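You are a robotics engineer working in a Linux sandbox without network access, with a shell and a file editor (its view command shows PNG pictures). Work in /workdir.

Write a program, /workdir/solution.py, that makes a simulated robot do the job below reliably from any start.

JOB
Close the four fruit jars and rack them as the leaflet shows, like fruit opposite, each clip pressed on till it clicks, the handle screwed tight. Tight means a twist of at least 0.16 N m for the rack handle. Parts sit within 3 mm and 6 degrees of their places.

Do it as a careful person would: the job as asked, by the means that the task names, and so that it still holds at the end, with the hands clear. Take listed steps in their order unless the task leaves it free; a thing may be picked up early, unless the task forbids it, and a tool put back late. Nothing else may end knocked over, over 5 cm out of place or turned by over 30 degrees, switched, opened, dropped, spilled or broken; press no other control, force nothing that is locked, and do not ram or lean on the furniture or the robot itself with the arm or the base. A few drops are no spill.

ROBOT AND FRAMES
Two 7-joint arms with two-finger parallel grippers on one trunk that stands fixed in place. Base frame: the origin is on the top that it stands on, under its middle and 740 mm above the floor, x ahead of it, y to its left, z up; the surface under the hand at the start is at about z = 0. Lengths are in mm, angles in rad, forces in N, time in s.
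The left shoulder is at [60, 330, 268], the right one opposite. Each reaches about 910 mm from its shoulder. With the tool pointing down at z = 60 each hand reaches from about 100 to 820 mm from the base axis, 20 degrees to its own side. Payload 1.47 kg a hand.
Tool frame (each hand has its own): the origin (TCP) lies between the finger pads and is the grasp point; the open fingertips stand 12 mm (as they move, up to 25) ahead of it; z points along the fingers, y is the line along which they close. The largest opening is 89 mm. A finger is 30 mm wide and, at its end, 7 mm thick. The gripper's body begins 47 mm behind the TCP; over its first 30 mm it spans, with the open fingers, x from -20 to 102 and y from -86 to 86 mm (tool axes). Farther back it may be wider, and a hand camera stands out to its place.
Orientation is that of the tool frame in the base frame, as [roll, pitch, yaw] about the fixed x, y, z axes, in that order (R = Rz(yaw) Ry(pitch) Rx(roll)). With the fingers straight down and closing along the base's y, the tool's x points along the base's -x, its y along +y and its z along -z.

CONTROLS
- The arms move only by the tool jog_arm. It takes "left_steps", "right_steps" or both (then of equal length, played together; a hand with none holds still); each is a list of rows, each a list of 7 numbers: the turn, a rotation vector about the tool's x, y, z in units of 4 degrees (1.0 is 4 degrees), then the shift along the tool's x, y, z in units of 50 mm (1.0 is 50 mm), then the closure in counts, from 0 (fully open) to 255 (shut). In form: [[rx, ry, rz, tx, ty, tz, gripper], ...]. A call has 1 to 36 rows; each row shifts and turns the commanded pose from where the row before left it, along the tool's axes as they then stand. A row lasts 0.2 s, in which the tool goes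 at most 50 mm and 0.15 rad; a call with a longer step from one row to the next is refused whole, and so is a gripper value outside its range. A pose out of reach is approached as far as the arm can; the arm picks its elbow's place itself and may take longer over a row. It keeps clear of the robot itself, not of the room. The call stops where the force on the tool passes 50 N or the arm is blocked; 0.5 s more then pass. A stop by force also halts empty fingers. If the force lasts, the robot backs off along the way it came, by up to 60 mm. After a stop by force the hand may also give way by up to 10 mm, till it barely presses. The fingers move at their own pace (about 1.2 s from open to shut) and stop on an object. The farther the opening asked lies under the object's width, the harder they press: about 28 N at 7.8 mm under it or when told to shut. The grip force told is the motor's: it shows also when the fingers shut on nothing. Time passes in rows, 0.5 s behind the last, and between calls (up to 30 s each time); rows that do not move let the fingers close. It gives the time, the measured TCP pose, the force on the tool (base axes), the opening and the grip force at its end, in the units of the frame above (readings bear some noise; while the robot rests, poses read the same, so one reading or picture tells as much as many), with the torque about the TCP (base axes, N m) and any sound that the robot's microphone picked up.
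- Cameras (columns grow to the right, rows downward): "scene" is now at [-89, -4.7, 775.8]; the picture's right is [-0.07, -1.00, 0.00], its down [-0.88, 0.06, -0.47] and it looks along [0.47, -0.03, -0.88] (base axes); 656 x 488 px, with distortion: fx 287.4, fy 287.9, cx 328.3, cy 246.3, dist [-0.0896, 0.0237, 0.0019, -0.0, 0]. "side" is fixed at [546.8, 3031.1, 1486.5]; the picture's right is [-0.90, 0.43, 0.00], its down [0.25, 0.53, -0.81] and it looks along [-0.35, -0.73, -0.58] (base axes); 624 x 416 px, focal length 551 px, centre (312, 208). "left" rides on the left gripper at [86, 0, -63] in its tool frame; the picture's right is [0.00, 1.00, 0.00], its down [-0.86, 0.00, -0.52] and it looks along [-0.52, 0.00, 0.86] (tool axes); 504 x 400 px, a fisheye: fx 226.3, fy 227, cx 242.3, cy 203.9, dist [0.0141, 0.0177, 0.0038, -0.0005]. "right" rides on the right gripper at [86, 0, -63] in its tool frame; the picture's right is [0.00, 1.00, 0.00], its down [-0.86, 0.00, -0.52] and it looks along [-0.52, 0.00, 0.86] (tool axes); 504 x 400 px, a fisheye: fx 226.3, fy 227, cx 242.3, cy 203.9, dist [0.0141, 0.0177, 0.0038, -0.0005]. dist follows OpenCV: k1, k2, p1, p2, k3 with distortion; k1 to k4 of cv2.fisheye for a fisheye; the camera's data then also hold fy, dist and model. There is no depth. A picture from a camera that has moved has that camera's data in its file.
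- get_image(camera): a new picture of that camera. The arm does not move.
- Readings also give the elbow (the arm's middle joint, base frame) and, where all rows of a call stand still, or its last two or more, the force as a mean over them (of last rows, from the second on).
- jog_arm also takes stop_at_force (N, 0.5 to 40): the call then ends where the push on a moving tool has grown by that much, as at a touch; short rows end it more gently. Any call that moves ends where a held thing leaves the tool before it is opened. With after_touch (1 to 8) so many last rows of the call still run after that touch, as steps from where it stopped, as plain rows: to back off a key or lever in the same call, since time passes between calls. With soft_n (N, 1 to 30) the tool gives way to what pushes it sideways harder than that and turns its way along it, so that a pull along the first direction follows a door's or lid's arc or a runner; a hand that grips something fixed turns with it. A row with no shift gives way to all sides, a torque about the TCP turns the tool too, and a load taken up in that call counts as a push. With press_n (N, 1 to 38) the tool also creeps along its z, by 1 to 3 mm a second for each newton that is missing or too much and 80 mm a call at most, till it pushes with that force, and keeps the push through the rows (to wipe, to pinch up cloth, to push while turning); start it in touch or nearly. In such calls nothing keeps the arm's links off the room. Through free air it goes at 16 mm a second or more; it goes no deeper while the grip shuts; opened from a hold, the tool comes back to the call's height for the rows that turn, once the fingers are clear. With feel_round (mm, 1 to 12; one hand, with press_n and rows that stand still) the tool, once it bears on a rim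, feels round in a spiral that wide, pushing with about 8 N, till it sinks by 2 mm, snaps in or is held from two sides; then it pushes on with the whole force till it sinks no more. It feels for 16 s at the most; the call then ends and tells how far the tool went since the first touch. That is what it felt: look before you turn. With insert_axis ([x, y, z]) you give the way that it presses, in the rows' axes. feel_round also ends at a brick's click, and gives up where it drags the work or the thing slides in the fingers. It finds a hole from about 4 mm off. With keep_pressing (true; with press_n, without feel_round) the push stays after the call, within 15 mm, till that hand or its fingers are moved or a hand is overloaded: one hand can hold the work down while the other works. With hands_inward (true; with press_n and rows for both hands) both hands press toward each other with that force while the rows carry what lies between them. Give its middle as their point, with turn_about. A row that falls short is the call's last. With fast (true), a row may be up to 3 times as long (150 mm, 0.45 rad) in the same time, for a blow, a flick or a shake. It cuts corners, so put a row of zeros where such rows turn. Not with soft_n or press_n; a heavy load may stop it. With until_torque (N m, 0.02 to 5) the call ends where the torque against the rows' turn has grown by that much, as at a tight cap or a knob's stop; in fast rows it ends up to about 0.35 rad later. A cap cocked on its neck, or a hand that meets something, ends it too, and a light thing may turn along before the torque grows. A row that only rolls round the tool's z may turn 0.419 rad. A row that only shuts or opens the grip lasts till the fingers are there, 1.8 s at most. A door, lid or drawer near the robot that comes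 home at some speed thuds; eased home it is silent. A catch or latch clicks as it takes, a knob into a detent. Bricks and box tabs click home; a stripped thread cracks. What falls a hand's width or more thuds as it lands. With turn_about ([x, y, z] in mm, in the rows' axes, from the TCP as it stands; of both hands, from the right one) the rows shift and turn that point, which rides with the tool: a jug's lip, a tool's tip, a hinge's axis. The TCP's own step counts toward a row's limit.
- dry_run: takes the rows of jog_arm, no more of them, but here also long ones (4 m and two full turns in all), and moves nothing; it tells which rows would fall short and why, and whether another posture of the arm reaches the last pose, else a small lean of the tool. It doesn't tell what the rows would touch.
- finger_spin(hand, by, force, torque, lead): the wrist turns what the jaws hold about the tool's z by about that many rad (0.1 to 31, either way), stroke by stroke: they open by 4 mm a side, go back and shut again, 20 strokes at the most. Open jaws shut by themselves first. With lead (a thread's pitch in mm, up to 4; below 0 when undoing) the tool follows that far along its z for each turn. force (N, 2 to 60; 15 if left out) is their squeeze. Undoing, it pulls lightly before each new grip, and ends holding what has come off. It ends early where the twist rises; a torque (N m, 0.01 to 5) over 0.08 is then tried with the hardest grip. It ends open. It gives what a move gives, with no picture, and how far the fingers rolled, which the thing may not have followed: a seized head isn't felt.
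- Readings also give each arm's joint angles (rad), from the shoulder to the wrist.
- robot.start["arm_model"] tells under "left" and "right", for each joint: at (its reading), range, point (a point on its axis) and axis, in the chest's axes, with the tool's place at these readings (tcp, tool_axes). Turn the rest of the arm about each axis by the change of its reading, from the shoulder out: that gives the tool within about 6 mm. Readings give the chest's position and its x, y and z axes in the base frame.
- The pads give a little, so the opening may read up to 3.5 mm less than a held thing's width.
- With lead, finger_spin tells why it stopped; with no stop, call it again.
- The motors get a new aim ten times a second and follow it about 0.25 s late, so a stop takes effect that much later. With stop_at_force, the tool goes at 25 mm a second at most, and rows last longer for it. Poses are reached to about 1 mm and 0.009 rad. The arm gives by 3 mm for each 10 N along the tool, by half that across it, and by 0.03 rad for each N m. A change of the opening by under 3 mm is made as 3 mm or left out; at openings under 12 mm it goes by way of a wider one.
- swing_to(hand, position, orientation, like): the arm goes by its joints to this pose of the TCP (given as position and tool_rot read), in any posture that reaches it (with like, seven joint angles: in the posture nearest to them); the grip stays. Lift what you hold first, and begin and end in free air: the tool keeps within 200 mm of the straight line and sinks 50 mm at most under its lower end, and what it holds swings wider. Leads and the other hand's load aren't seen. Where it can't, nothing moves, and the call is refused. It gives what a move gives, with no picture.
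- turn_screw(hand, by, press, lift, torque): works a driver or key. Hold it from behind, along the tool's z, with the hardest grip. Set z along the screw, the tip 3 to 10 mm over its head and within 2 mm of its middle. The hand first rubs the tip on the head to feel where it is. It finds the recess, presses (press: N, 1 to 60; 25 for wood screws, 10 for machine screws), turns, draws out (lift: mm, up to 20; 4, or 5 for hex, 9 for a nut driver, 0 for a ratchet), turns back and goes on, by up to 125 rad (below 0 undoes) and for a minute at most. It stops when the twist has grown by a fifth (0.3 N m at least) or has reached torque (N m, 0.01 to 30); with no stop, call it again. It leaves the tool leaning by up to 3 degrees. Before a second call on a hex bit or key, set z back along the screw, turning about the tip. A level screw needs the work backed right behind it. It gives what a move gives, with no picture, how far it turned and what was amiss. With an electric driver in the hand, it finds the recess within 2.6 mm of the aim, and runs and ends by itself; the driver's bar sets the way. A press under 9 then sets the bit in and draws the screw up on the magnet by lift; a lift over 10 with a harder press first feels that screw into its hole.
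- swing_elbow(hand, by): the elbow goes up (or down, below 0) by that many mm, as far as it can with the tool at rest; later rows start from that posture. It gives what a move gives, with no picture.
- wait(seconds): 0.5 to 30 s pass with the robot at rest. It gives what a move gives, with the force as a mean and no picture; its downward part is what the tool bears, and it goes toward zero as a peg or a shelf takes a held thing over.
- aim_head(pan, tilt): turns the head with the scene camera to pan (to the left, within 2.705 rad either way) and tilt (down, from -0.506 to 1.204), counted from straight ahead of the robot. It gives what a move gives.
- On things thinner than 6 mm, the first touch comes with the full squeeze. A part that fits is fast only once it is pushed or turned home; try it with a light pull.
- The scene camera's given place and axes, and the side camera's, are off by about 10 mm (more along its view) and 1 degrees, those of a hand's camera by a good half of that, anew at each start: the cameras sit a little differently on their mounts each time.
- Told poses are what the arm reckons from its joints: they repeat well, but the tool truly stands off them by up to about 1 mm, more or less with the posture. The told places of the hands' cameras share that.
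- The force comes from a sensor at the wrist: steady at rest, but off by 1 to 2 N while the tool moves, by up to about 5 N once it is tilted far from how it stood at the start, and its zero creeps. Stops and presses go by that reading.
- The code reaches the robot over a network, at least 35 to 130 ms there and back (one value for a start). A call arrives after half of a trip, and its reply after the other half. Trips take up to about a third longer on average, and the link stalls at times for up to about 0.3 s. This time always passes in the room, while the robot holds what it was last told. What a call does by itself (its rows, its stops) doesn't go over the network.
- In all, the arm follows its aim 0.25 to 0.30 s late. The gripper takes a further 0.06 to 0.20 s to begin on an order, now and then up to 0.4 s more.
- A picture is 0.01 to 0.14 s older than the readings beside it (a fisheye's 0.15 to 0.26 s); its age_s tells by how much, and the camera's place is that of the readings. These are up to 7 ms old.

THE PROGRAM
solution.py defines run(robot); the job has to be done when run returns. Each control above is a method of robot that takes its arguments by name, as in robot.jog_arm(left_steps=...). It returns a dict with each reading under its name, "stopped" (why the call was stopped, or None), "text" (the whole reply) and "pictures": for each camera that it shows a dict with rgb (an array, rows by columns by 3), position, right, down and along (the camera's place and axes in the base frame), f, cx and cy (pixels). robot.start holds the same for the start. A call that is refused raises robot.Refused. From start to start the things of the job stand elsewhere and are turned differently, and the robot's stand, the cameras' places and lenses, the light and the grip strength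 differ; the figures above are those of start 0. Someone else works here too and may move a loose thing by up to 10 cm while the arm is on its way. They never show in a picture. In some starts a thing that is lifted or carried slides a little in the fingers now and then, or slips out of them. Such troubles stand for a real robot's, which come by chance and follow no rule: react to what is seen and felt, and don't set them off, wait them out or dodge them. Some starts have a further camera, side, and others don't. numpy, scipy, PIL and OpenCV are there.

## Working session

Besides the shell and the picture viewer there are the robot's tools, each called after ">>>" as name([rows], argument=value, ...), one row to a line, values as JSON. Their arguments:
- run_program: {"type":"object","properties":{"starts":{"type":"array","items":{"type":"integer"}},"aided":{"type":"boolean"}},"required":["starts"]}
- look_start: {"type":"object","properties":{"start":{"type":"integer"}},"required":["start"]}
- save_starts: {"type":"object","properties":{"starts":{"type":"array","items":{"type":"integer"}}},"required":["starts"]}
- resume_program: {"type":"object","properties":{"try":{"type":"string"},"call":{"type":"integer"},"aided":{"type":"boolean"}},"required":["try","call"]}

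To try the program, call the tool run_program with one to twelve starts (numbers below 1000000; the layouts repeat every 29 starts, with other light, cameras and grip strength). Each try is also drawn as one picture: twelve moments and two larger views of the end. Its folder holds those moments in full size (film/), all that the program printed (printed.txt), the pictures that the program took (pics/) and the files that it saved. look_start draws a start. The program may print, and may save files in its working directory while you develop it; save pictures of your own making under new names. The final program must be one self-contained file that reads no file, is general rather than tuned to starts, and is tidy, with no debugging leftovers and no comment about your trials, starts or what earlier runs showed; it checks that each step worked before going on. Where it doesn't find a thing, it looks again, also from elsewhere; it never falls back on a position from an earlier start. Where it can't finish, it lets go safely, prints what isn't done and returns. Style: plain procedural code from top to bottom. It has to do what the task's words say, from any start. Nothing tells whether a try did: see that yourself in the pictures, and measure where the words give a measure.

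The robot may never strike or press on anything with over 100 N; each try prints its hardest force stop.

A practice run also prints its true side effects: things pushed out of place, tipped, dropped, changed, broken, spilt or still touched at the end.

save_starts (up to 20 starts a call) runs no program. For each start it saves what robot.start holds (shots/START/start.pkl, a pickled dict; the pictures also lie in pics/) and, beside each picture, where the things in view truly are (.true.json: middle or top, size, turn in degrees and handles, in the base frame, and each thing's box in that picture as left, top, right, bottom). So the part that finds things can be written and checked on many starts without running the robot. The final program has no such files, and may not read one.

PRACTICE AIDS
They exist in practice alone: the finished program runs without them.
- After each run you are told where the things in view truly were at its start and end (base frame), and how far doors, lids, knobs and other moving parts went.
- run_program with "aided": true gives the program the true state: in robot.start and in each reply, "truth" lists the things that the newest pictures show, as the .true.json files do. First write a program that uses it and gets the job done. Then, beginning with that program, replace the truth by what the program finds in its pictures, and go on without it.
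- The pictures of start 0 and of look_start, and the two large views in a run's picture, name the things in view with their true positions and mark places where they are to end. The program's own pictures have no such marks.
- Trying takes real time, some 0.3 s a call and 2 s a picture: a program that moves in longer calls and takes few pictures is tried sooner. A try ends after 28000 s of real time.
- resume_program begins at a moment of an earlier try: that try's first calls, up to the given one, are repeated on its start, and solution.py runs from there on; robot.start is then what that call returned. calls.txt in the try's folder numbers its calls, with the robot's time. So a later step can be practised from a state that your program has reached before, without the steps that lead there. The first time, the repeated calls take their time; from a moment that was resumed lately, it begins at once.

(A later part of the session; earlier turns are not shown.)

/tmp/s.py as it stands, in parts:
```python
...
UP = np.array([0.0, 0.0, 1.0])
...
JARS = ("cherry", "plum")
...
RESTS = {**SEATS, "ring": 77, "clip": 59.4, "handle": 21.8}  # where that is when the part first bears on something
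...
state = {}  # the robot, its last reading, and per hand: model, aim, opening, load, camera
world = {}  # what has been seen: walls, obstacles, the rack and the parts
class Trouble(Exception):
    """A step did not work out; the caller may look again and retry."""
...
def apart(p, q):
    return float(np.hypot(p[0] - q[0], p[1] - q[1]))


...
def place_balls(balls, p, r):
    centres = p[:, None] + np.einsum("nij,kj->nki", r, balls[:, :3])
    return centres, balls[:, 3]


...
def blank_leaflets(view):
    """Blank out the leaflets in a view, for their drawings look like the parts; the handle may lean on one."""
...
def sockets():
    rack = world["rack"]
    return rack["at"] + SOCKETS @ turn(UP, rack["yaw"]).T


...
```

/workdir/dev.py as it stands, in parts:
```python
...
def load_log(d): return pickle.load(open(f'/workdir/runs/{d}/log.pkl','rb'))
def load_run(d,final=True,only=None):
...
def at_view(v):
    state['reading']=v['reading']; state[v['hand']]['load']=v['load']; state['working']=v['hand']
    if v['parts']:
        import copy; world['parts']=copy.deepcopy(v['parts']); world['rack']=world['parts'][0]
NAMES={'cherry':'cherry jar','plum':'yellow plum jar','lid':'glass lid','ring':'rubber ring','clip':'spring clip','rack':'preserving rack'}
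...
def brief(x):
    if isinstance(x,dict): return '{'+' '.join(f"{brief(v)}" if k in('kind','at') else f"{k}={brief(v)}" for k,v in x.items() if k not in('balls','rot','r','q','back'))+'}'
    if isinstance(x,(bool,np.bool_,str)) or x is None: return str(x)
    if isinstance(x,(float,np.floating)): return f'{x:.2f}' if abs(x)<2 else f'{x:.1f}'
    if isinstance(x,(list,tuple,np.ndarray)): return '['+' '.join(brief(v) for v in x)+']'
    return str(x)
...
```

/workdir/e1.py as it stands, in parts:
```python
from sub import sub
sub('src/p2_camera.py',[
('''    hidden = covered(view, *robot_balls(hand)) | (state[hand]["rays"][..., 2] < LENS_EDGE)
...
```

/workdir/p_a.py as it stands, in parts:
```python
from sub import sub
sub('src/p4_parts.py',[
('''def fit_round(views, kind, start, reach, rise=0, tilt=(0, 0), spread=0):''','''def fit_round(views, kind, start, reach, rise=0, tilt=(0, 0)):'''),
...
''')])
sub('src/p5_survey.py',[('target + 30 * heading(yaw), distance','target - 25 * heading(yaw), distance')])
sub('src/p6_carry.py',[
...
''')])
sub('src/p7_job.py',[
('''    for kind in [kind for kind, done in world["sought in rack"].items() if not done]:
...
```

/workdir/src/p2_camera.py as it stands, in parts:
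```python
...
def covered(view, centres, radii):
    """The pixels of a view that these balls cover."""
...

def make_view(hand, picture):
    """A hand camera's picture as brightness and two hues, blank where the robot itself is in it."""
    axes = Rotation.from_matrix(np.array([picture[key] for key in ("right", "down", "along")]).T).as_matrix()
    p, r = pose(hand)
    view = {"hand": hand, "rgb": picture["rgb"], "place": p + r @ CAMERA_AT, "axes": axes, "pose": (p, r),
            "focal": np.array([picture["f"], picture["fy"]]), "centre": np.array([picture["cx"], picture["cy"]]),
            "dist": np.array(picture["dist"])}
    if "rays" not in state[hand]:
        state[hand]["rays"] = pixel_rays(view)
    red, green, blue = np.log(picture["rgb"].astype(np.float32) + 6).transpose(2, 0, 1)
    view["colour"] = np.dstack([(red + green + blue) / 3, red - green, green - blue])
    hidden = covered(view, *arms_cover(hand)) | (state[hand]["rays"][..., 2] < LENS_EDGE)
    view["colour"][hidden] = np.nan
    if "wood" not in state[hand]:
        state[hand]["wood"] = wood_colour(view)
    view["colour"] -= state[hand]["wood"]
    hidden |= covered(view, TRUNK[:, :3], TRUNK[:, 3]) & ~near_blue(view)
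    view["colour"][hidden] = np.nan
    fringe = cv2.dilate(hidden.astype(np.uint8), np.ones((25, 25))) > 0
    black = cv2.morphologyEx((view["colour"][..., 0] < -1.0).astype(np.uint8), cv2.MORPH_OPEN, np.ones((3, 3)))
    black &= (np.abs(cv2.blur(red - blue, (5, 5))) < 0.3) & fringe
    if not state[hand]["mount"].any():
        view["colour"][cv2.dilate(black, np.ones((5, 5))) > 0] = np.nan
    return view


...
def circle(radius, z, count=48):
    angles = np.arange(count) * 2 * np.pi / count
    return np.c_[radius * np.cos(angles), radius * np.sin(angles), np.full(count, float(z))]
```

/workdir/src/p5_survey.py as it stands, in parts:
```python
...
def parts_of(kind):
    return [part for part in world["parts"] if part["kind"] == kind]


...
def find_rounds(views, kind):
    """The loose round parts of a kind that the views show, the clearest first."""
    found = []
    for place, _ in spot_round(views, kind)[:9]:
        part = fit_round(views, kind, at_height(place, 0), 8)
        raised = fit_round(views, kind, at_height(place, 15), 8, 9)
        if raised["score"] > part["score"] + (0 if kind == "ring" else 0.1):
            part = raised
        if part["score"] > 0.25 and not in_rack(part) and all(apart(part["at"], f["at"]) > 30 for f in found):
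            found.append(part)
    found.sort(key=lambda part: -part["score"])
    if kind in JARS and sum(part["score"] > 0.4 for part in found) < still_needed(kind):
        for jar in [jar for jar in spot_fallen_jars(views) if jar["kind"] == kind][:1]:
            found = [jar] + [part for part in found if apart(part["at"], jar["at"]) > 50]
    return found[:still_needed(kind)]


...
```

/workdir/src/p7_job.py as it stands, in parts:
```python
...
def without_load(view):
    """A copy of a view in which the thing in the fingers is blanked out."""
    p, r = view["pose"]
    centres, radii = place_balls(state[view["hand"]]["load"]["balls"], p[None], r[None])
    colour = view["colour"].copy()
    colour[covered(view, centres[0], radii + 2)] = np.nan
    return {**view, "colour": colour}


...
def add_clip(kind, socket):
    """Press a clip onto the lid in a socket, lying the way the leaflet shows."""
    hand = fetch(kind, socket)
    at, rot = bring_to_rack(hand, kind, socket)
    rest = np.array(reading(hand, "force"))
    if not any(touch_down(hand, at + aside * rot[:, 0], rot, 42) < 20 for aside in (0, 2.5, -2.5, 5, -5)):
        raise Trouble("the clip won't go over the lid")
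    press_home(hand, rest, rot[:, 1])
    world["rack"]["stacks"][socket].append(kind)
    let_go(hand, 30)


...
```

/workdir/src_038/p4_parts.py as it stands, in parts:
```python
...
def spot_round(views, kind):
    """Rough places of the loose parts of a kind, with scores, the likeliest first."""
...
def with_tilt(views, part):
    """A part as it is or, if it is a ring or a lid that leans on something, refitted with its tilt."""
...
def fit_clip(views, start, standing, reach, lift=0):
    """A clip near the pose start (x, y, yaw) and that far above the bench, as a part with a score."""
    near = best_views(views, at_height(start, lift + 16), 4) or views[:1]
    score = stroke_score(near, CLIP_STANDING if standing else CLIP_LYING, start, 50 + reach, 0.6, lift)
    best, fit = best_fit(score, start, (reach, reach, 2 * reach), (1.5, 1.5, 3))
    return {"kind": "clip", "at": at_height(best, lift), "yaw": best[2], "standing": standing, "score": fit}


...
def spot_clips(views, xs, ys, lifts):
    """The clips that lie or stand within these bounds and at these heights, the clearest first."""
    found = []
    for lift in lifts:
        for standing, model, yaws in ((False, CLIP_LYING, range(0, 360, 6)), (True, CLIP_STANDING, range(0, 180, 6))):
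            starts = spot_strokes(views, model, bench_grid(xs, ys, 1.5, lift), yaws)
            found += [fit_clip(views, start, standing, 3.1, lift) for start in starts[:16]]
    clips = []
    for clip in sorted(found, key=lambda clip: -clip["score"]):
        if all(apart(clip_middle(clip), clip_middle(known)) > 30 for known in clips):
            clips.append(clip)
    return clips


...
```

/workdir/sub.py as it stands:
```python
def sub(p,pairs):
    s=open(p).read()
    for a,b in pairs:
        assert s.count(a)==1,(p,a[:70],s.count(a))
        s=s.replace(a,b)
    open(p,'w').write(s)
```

```bash
cd /workdir; cat > t66.py <<'E'
exec(open('dev.py').read())
import re
for d in sys.argv[2:]:
    L=load_log(d); tr=open(f'runs/{d}/trace.txt').read()
    for m in re.finditer(r"^(\d+) v(\d+) INJECT \('(\w+)', (\d+)\) \[(.*)\]",tr,re.M):
        if m[3] not in sys.argv[1]: continue
        at=np.array(eval(m[5])); v=int(m[2]); names=[NAMES[k] for k in (JARS if m[3]=='jar' else [m[3]])]
        before=[t['centre'] for t in L['log'][v-1]['truth'] if t['name'] in names]
        T=[t for t in L['log'][min(v+1,len(L['log'])-1)]['truth'] if t['name'] in names and all(np.linalg.norm(np.array(t['centre'])-b)>4 for b in before)]
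        nxt=[l.split(' ',1)[1][6:36] for l in tr[m.end():].split('INJECT')[0].splitlines() if ' RETRY ' in l][1:3]
        print(d[9:],m[1],'v',v,m[3],m[4],[(brief(np.array(t['centre'])-at*(1,1,0)),t.get('tilt')) for t in T],nxt)
E
python t66.py lid,clip $(ls runs | grep 039_)
```

```text
37 577 v 64 lid 10 [('[-0.40 -0.70 78.0]', 0)] []
37 811 v 76 clip 12 [('[14.0 3.1 79.0]', 0)] ["the clip won't go over the lid", "the clip won't go over the lid"]
37 1306 v 91 clip 13 [('[4.9 1.30 79.0]', 0)] ["the clip won't go over the lid", "the clip won't go over the lid"]
85 518 v 58 lid 8 [('[0.40 1.20 78.0]', 0)] []
85 671 v 66 lid 9 [('[0.30 0.60 78.0]', 0)] []
85 1014 v 82 clip 12 [('[-0.60 0.70 80.0]', 0)] ["the clip won't go over the lid", "the clip won't go over the lid"]
86 556 v 58 lid 8 [('[-2.5 -2.9 81.0]', 7)] []
86 847 v 76 clip 12 [('[-0.30 1.50 80.0]', 0)] ["the clip won't go over the lid", "the clip won't go over the lid"]
87 629 v 68 lid 9 [('[-0.20 0.00 78.0]', 0)] []
87 774 v 76 lid 10 [('[0.20 -0.10 78.0]', 0)] ["the lid won't go down into its"]
87 1178 v 91 clip 12 [('[0.00 0.90 80.0]', 0)] ["the clip won't go over the lid", "the clip won't go over the lid"]
88 660 v 66 clip 12 [('[3.6 1.20 79.0]', 0)] ["the clip won't go over the lid", "the clip won't go over the lid"]
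89 611 v 66 lid 11 [('[1.50 0.20 78.0]', 0)] []
89 859 v 76 clip 12 [('[3.0 -0.80 80.0]', 0)] ["the clip won't go over the lid", "the clip won't go over the lid"]
90 523 v 61 lid 8 [('[-3.9 -2.9 81.0]', 8)] []
90 721 v 72 lid 10 [('[40.2 -59.7 13.0]', 167)] ["the lid won't go down into its", "the lid won't go down into its"]
90 2709 v 110 lid 11 [('[0.60 -0.40 78.0]', 0)] ['no lid is to be seen', "the plum isn't where it was"]
91 574 v 58 lid 9 [('[0.10 1.80 78.0]', 0)] []
91 791 v 72 clip 12 [('[-0.70 0.40 80.0]', 0)] ['the arm would fall short', "the clip won't go over the lid"]
92 573 v 65 lid 8 [('[0.00 -2.3 78.0]', 0)] []
92 720 v 73 lid 9 [('[-1.00 1.10 78.0]', 0)] []
92 895 v 84 lid 11 [('[-0.20 1.80 78.0]', 0)] []
92 1076 v 93 clip 12 [('[-0.70 -0.10 80.0]', 0)] ["the clip won't go over the lid", "the clip won't go over the lid"]
93 439 v 53 lid 8 [('[0.60 -0.50 78.0]', 0)] []
93 580 v 61 lid 9 [('[-0.90 -0.80 78.0]', 0)] []
93 748 v 69 lid 10 [('[1.40 -5.2 81.0]', 7)] []
93 893 v 77 lid 11 [('[-0.20 1.00 78.0]', 0)] ["the lid isn't where it was", "the lid isn't where it was"]
93 1328 v 108 clip 12 [('[-0.60 0.10 80.0]', 0)] ["the clip won't go over the lid", "the clip won't go over the lid"]
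94 457 v 52 lid 8 [('[0.30 1.20 78.0]', 0)] []
94 636 v 63 lid 10 [('[1.50 0.80 78.0]', 0)] ['no hand can take the lid', "the lid won't go down into its"]
94 1064 v 78 clip 12 [] ["the clip won't go over the lid", "the clip won't go over the lid"]
96 510 v 55 lid 8 [('[53.6 -49.0 13.0]', 165)] ["the lid won't go down into its", "the lid won't go down into its"]
96 6773 v 168 clip 12 [('[-0.70 0.00 85.0]', 0)] ["the clip won't go over the lid", "the clip won't go over the lid"]
```

```bash
cd /workdir; f(){ grep -v '^   ~' runs/039_start$1/trace.txt | awk -v a=$2 -v b=$3 '{t=($1=="==")?$3:$1} t>=a && t<=b' | grep -v -E 'TROUBLE|plan_pick' | sed 's/tilt: \[0.0 0.0\] //g; s/ \[[0-9.]*s\]$//' | cut -c1-${4:-170}; }; echo 87; f 87 774 960 | head -24; echo 93; f 93 893 1100 | head -22; echo 88; f 88 500 660 | grep -v see_ | head -20; python ev.py 039_start88 | cut -c1-200 | head
```

```text
87
774 v76 INJECT ('lid', 10) [368.8, -117.9, 71.0]
777 RETRY the lid has slipped out of the fingers
794 v79 search_near ([367.3 -118.5 155.9] [{lid [367.8 115.5 0.0] s0.8} {lid [486.9 11.3 24.7] tilt: [47.6 3.5] s0.35}])
800 v80 see_again ({lid [367.8 115.5 0.0] s0.8} -> {lid [367.9 117.1 0.0] s0.76})
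813 v80 pick ({lid size: 56.8 opening: 76 [0.3 -0.5 23.1]} 57.4)
816 v81 see_rack (True {rack [414.2 -76.4 0.0] yaw: -3.29})
823 v81 touch_down ([367.8 -117.8 71.0] high 14.1)
829 v81 touch_down ([372.6 -112.7 71.0] high 14.11)
834 v81 touch_down ([367.8 -117.8 71.0] high 5.89)
840 v81 touch_down ([369.4 -117.8 71.0] high 5.99)
845 v81 touch_down ([368.6 -116.4 71.0] high 5.99)
851 v81 touch_down ([367.0 -116.4 71.0] high 5.89)
856 v81 touch_down ([366.2 -117.8 71.0] high 5.89)
862 v81 touch_down ([367.0 -119.2 71.0] high 5.79)
867 v81 touch_down ([368.6 -119.2 71.0] high 6.09)
872 v81 touch_down ([370.8 -117.8 71.0] high 5.89)
877 v81 touch_down ([370.4 -116.3 71.0] high 6.09)
881 v81 touch_down ([369.3 -115.3 71.0] high 5.89)
887 v81 touch_down ([367.8 -114.9 71.0] high 6.09)
892 v81 touch_down ([366.3 -115.3 71.0] high 5.99)
898 v81 touch_down ([365.2 -116.3 71.0] high 5.79)
901 v81 touch_down ([364.8 -117.8 71.0] high 6.09)
907 v81 touch_down ([365.2 -119.3 71.0] high 5.79)
912 v81 touch_down ([366.3 -120.4 71.0] high 5.69)
93
893 v77 INJECT ('lid', 11) [410.2, -89.0, 71.0]
897 RETRY the lid has slipped out of the fingers
914 v80 search_near ([409.8 -91.5 156.4] [{lid [323.1 44.0 33.9] tilt: [33.8 -11.4] s0.38}])
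934 v81 see_again ({lid [323.1 44.0 33.9] tilt: [33.8 -11.4] s0.38} -> None)
934 RETRY the lid isn't where it was
949 v84 search_near ([323.1 44.0 33.9] [{lid [382.2 25.2 21.6] tilt: [-36.8 1.2] s0.23}])
949 v84 make_room {lid [382.2 25.2 21.6] tilt: [-36.8 1.2] s0.23}
== ck22 948.9 advance [0, 3, 3, 2]
956 v85 see_again ({cherry [419.4 -1.5 8.0] top: lid} -> {cherry [420.9 -0.3 8.0] top: lid s0.58})
967 v85 pick ({cherry size: 56.8 opening: 76 [0.0 -0.2 55.8]} 57.2)
980 v85 touch_down ([300.0 140.0 0.0] high 0.4)
== ck23 983.4 advance [0, 3, 3, 2]
998 v88 search_near ([382.2 25.2 21.6] [{lid [279.4 154.9 25.9] s0.48} {lid [293.2 -100.9 39.3] tilt: [8.8 50.7] s0.4}])
== ck24 998.0 advance [0, 3, 3, 2]
998 v88 make_room {lid [293.2 -100.9 39.3] tilt: [8.8 50.7] s0.4}
== ck25 998.0 advance [0, 3, 0, 2]
1006 v89 see_again ({cherry [322.6 -79.8 8.0] top: lid} -> {cherry [324.1 -79.2 8.0] top: lid s0.68})
1017 v89 pick ({cherry size: 56.8 opening: 76 [1.1 -0.7 55.5]} 56.7)
1032 v89 touch_down ([400.0 220.0 0.0] high 1.5)
== ck26 1035.8 advance [0, 3, 0, 2]
1048 v92 search_near ([293.2 -100.9 39.3] [{lid [279.4 154.9 25.9] s0.48} {lid [459.2 -96.8 24.9] tilt: [-7.3 -46.0] s0.39}])
== ck27 1047.5 advance [0, 3, 0, 2]
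88
516 v56 pick ({lid size: 56.8 opening: 76 [-0.5 0.1 23.7]} 56.8)
528 v57 touch_down ([310.6 -1.0 71.0] high 0.0)
532 v58 lies_on_jar (lid np.True_ [0.9 -0.6 0.0])
== ck11 531.9 advance [3, 3, 2, 2]
550 v59 pick ({lid size: 56.8 opening: 76 [0.3 0.2 23.0]} 57.2)
565 v60 touch_down ([323.7 -86.8 71.0] high -0.3)
568 v61 lies_on_jar (lid np.True_ [0.1 -0.3 0.0])
== ck12 568.5 advance [3, 3, 3, 2]
585 v62 pick ({lid size: 56.8 opening: 76 [0.3 0.1 23.8]} 56.8)
594 v63 touch_down ([409.8 -75.6 71.0] high -0.0)
598 v64 lies_on_jar (lid np.True_ [0.7 0.2 0.0])
== ck13 597.9 advance [3, 3, 3, 3]
616 v65 pick ({clip size: 64.4 opening: 78 [-15.1 -0.2 24.7]} 64.8)
632 v65 touch_down ([220.0 100.0 0.0] high 2.76)
658 v66 pick ({clip size: 14.8 opening: 28 [0.0 0.0 54.0]} 14.8)
660 v66 INJECT ('clip', 12) [396.4, 11.8, 59.4]
# 039_start88
  662s add_clip/bring_to_rack/carry_to/grip clip slid [  1.  -0. -85.] tilt 0 w 24.8 z 198
  832s d/add_clip/<genexpr>/touch_down/feel MOVED yellow plum jar [411 -75  43]->[415 -70  47] yaw 2.0 tilt 12 tcp [395  15 143]
  832s d/add_clip/<genexpr>/touch_down/feel MOVED rubber ring [411 -74  70]->[421 -66  74] yaw -8.0 tilt 14 tcp [395  15 143]
  833s traced/add_clip/<genexpr>/touch_down MOVED yellow plum jar [415 -70  47]->[410 -75  43] yaw -3.0 tilt 0 tcp [395  15 155]
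  833s traced/add_clip/<genexpr>/touch_down MOVED rubber ring [421 -66  74]->[409 -75  70] yaw 0.0 tilt 0 tcp [395  15 155]
```

```bash
cd /workdir; python - <<'E'
from sub import sub
sub('src/p2_camera.py',[('''def make_view(hand, picture):''','''def without(view, balls):
    """A copy of a view in which these balls (x, y, z, radius) are blanked out."""
    colour = view["colour"].copy()
    colour[covered(view, balls[:, :3], balls[:, 3])] = np.nan
    return {**view, "colour": colour}


def make_view(hand, picture):''')])
sub('src/p7_job.py',[('''    """A copy of a view in which the thing in the fingers is blanked out."""
    p, r = view["pose"]
    centres, radii = place_balls(state[view["hand"]]["load"]["balls"], p[None], r[None])
    colour = view["colour"].copy()
    colour[covered(view, centres[0], radii + 2)] = np.nan
    return {**view, "colour": colour}
''','''    (p, r), balls = view["pose"], state[view["hand"]]["load"]["balls"]
    return without(view, np.c_[p + balls[:, :3] @ r.T, balls[:, 3] + 2])
'''),
('''        raise Trouble("the clip won't go over the lid")''','''        world["sought"] = (kind, at)
        raise Trouble("the clip won't go over the lid")''')])
sub('src/p5_survey.py',[('''    found = []
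    for place, _ in spot_round(views, kind)[:9]:''','''    found, jars = [], [socket for socket, stack in zip(sockets(), world["rack"]["stacks"]) if stack]
    jars += [part["at"] for part in world["parts"] if "top" in part]
    if jars and kind not in JARS:
        tops = np.concatenate([jar + np.r_[circle(21, 66, 12), [66 * UP]] for jar in jars])
        views = [without(view, np.c_[tops, np.full(len(tops), 13)]) for view in views]
    for place, _ in spot_round(views, kind)[:9]:''')])
sub('src/p4_parts.py',[('''            found += [fit_clip(views, start, standing, 3.1, lift) for start in starts[:16]]
''','''            found += [fit_clip(views, start, standing, 3.1, lift) for start in starts[:16]]
    for socket, stack in zip(sockets(), world["rack"]["stacks"]):
        if stack[-1:] == ["lid"]:
            found += [fit_clip(views, (*socket[:2], yaw), True, 15, RESTS["clip"]) for yaw in (0, 60, 120)]
''')])
E
cat > t67.py <<'E'
exec(open('dev.py').read())
import re
for d in sys.argv[2:]:
    tr=open(f'runs/{d}/trace.txt').read()
    for m in re.finditer(r"^(\d+) v(\d+) INJECT \('(\w+)', (\d+)\) \[(.*)\]",tr,re.M):
        if m[3]!=sys.argv[1]: continue
        n0=int(m[2]); V=load_run(d,True,lambda n,e:n0<=n<n0+3 and 'search_near' in e['tag'])
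        if not V: continue
        at_view(V[-1]); V=[blank_leaflets(v) for v in V]; at=np.array(eval(m[5])); t=time.time()
        if m[3]=='clip':
            out=[]
            for s,st in zip(sockets(),world['rack']['stacks']):
                f=max((fit_clip(V,(*s[:2],y),True,15,RESTS['clip']) for y in(0,60,120)),key=lambda c:c['score'])
                out.append(f"{len(st)}:{f['score']:.2f}"+(f" {brief((f['at']-at)[:2])} {f['yaw']-world['rack']['yaw']:.0f}" if apart(s,at)<20 else ''))
            print(d,len(V),out,f'{time.time()-t:.0f}s')
        else:
            print(d,m[1],[brief(with_tilt(V,p)) for p in find_rounds(V,m[3]) if apart(p['at'],at)<250 and all(apart(p['at'],k['at'])>30 for k in parts_of(m[3]))])
E
python t67.py clip $(ls runs | grep 039_); python t67.py lid $(ls runs | grep 039_)
```

```text
039_start37 3 ['3:0.36 [13.6 2.5] 93', '3:0.06', '3:0.05', '3:0.04'] 1s
039_start37 3 ['4:0.37', '3:0.33 [4.8 0.64] 92', '3:0.05', '3:0.04'] 1s
039_start85 3 ['3:0.25 [-0.55 0.83] 95', '3:0.04', '3:0.04', '3:0.06'] 1s
039_start86 3 ['3:0.28 [0.18 1.70] 92', '3:0.05', '3:0.05', '3:0.06'] 1s
039_start87 3 ['3:0.26 [0.67 0.35] 93', '3:0.07', '3:0.07', '3:0.07'] 1s
039_start88 3 ['3:0.21 [3.9 0.70] 92', '3:0.06', '3:0.07', '3:0.04'] 1s
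039_start89 3 ['3:0.29 [2.9 -1.25] 94', '3:0.03', '3:0.08', '3:0.05'] 1s
039_start91 3 ['3:0.34 [-0.87 -0.56] 89', '3:0.05', '3:0.07', '3:0.07'] 1s
039_start92 3 ['3:0.35 [-0.49 -0.33] 85', '3:0.04', '3:0.09', '3:0.03'] 1s
039_start93 3 ['3:0.34 [-0.57 -0.59] 90', '3:0.10', '3:0.06', '3:0.07'] 1s
039_start94 3 ['3:0.32 [0.35 -0.57] 90', '3:0.09', '3:0.07', '3:0.07'] 2s
039_start96 3 ['3:0.23 [0.08 -1.97] 92', '3:0.05', '3:0.08', '3:0.11'] 1s
039_start37 577 []
039_start85 518 []
039_start85 671 []
039_start86 556 ['{lid [306.6 -25.5 28.6] tilt=[8.7 -44.7] score=0.30}']
039_start87 629 ['{lid [414.7 -8.7 21.0] tilt=[-35.0 3.2] score=0.25}']
039_start87 774 ['{lid [348.9 -72.3 22.5] tilt=[5.3 -31.7] score=0.25}']
039_start89 611 []
039_start90 523 []
039_start90 721 ['{lid [290.1 -390.8 6.0] tilt=[0.00 0.00] score=0.77}']
039_start90 2709 []
039_start91 574 ['{lid [350.9 -139.0 23.5] tilt=[-41.3 -9.6] score=0.26}']
039_start92 573 ['{lid [408.8 -201.9 25.1] tilt=[-46.5 -8.8] score=0.25}']
039_start92 720 ['{lid [408.0 -202.6 23.6] tilt=[-42.0 -6.6] score=0.23}']
039_start92 895 ['{lid [399.2 -204.4 24.6] tilt=[-5.3 45.5] score=0.22}']
039_start93 439 ['{lid [380.4 24.3 20.5] tilt=[-28.7 -0.84] score=0.23}']
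039_start93 580 ['{lid [384.1 23.4 19.5] tilt=[-26.9 -1.12] score=0.22}']
039_start93 748 ['{lid [302.4 -33.2 25.4] tilt=[-19.4 -41.4] score=0.26}']
039_start93 893 ['{lid [304.6 -35.3 23.9] tilt=[-12.9 -41.6] score=0.22}']
039_start94 457 []
039_start94 636 []
039_start96 510 ['{lid [467.7 -215.0 8.9] tilt=[-4.4 -4.6] score=0.77}']
```

```bash
cd /workdir && ls && wc -l src/*.py log.py && cat inject.txt
```

```text
c0.npy
cal1.py
cam.py
d1.py
d2.py
d3.py
d4.py
dbg1.py
dev.py
e1.py
e2.py
e3.py
e4.py
e5.py
ev.py
hist.py
inject.txt
kin.py
log.py
m1.py
m2.py
m3.py
m4.py
m5.py
m6.py
mk.sh
mont.py
names.py
p_a.py
pics
runs
shots
sm.sh
solution.py
src
src_029
src_031
src_032
src_036
src_037
src_038
start0
sub.py
summ.py
t1.py
t10.py
t11.py
t12.py
t13.py
t14.py
t15.py
t16.py
t17.py
t18.py
t19.py
t2.py
t20.py
t21.py
t22.py
t23.py
t24.py
t25.py
t26.py
t27.py
t27a.txt
t27b.txt
t28.py
t29.py
t3.py
t30.py
t31.py
t32.py
t33.py
t34.py
t35.py
t36.py
t37.py
t4.py
t40.py
t41.py
t42.py
t43.py
t43b.py
t44.py
t45.py
t46.py
t47.py
t48.py
t49.py
t5.py
t50.py
t51.py
t52.py
t53.py
t54.py
t55.py
t6.py
t60.py
t61.py
t62.py
t63.py
t64.py
t65.py
t66.py
t67.py
t7.py
t8.py
t9.py
v
x1.py
x10.py
x11.py
x12.py
x13.py
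x14.py
x15.py
x16.py
x17.py
x18.py
x19.py
x2.py
x3.py
x4.py
x5.py
x6.py
x7.py
x8.py
x9.py
xlib.py
xw.py
xw2.py
   492 src/p1_motion.py
   171 src/p2_camera.py
   173 src/p3_room.py
   451 src/p4_parts.py
   262 src/p5_survey.py
   521 src/p6_carry.py
   289 src/p7_job.py
    84 log.py
  2443 total
{'lid':0.4,'clip':1,'handle':1}
```

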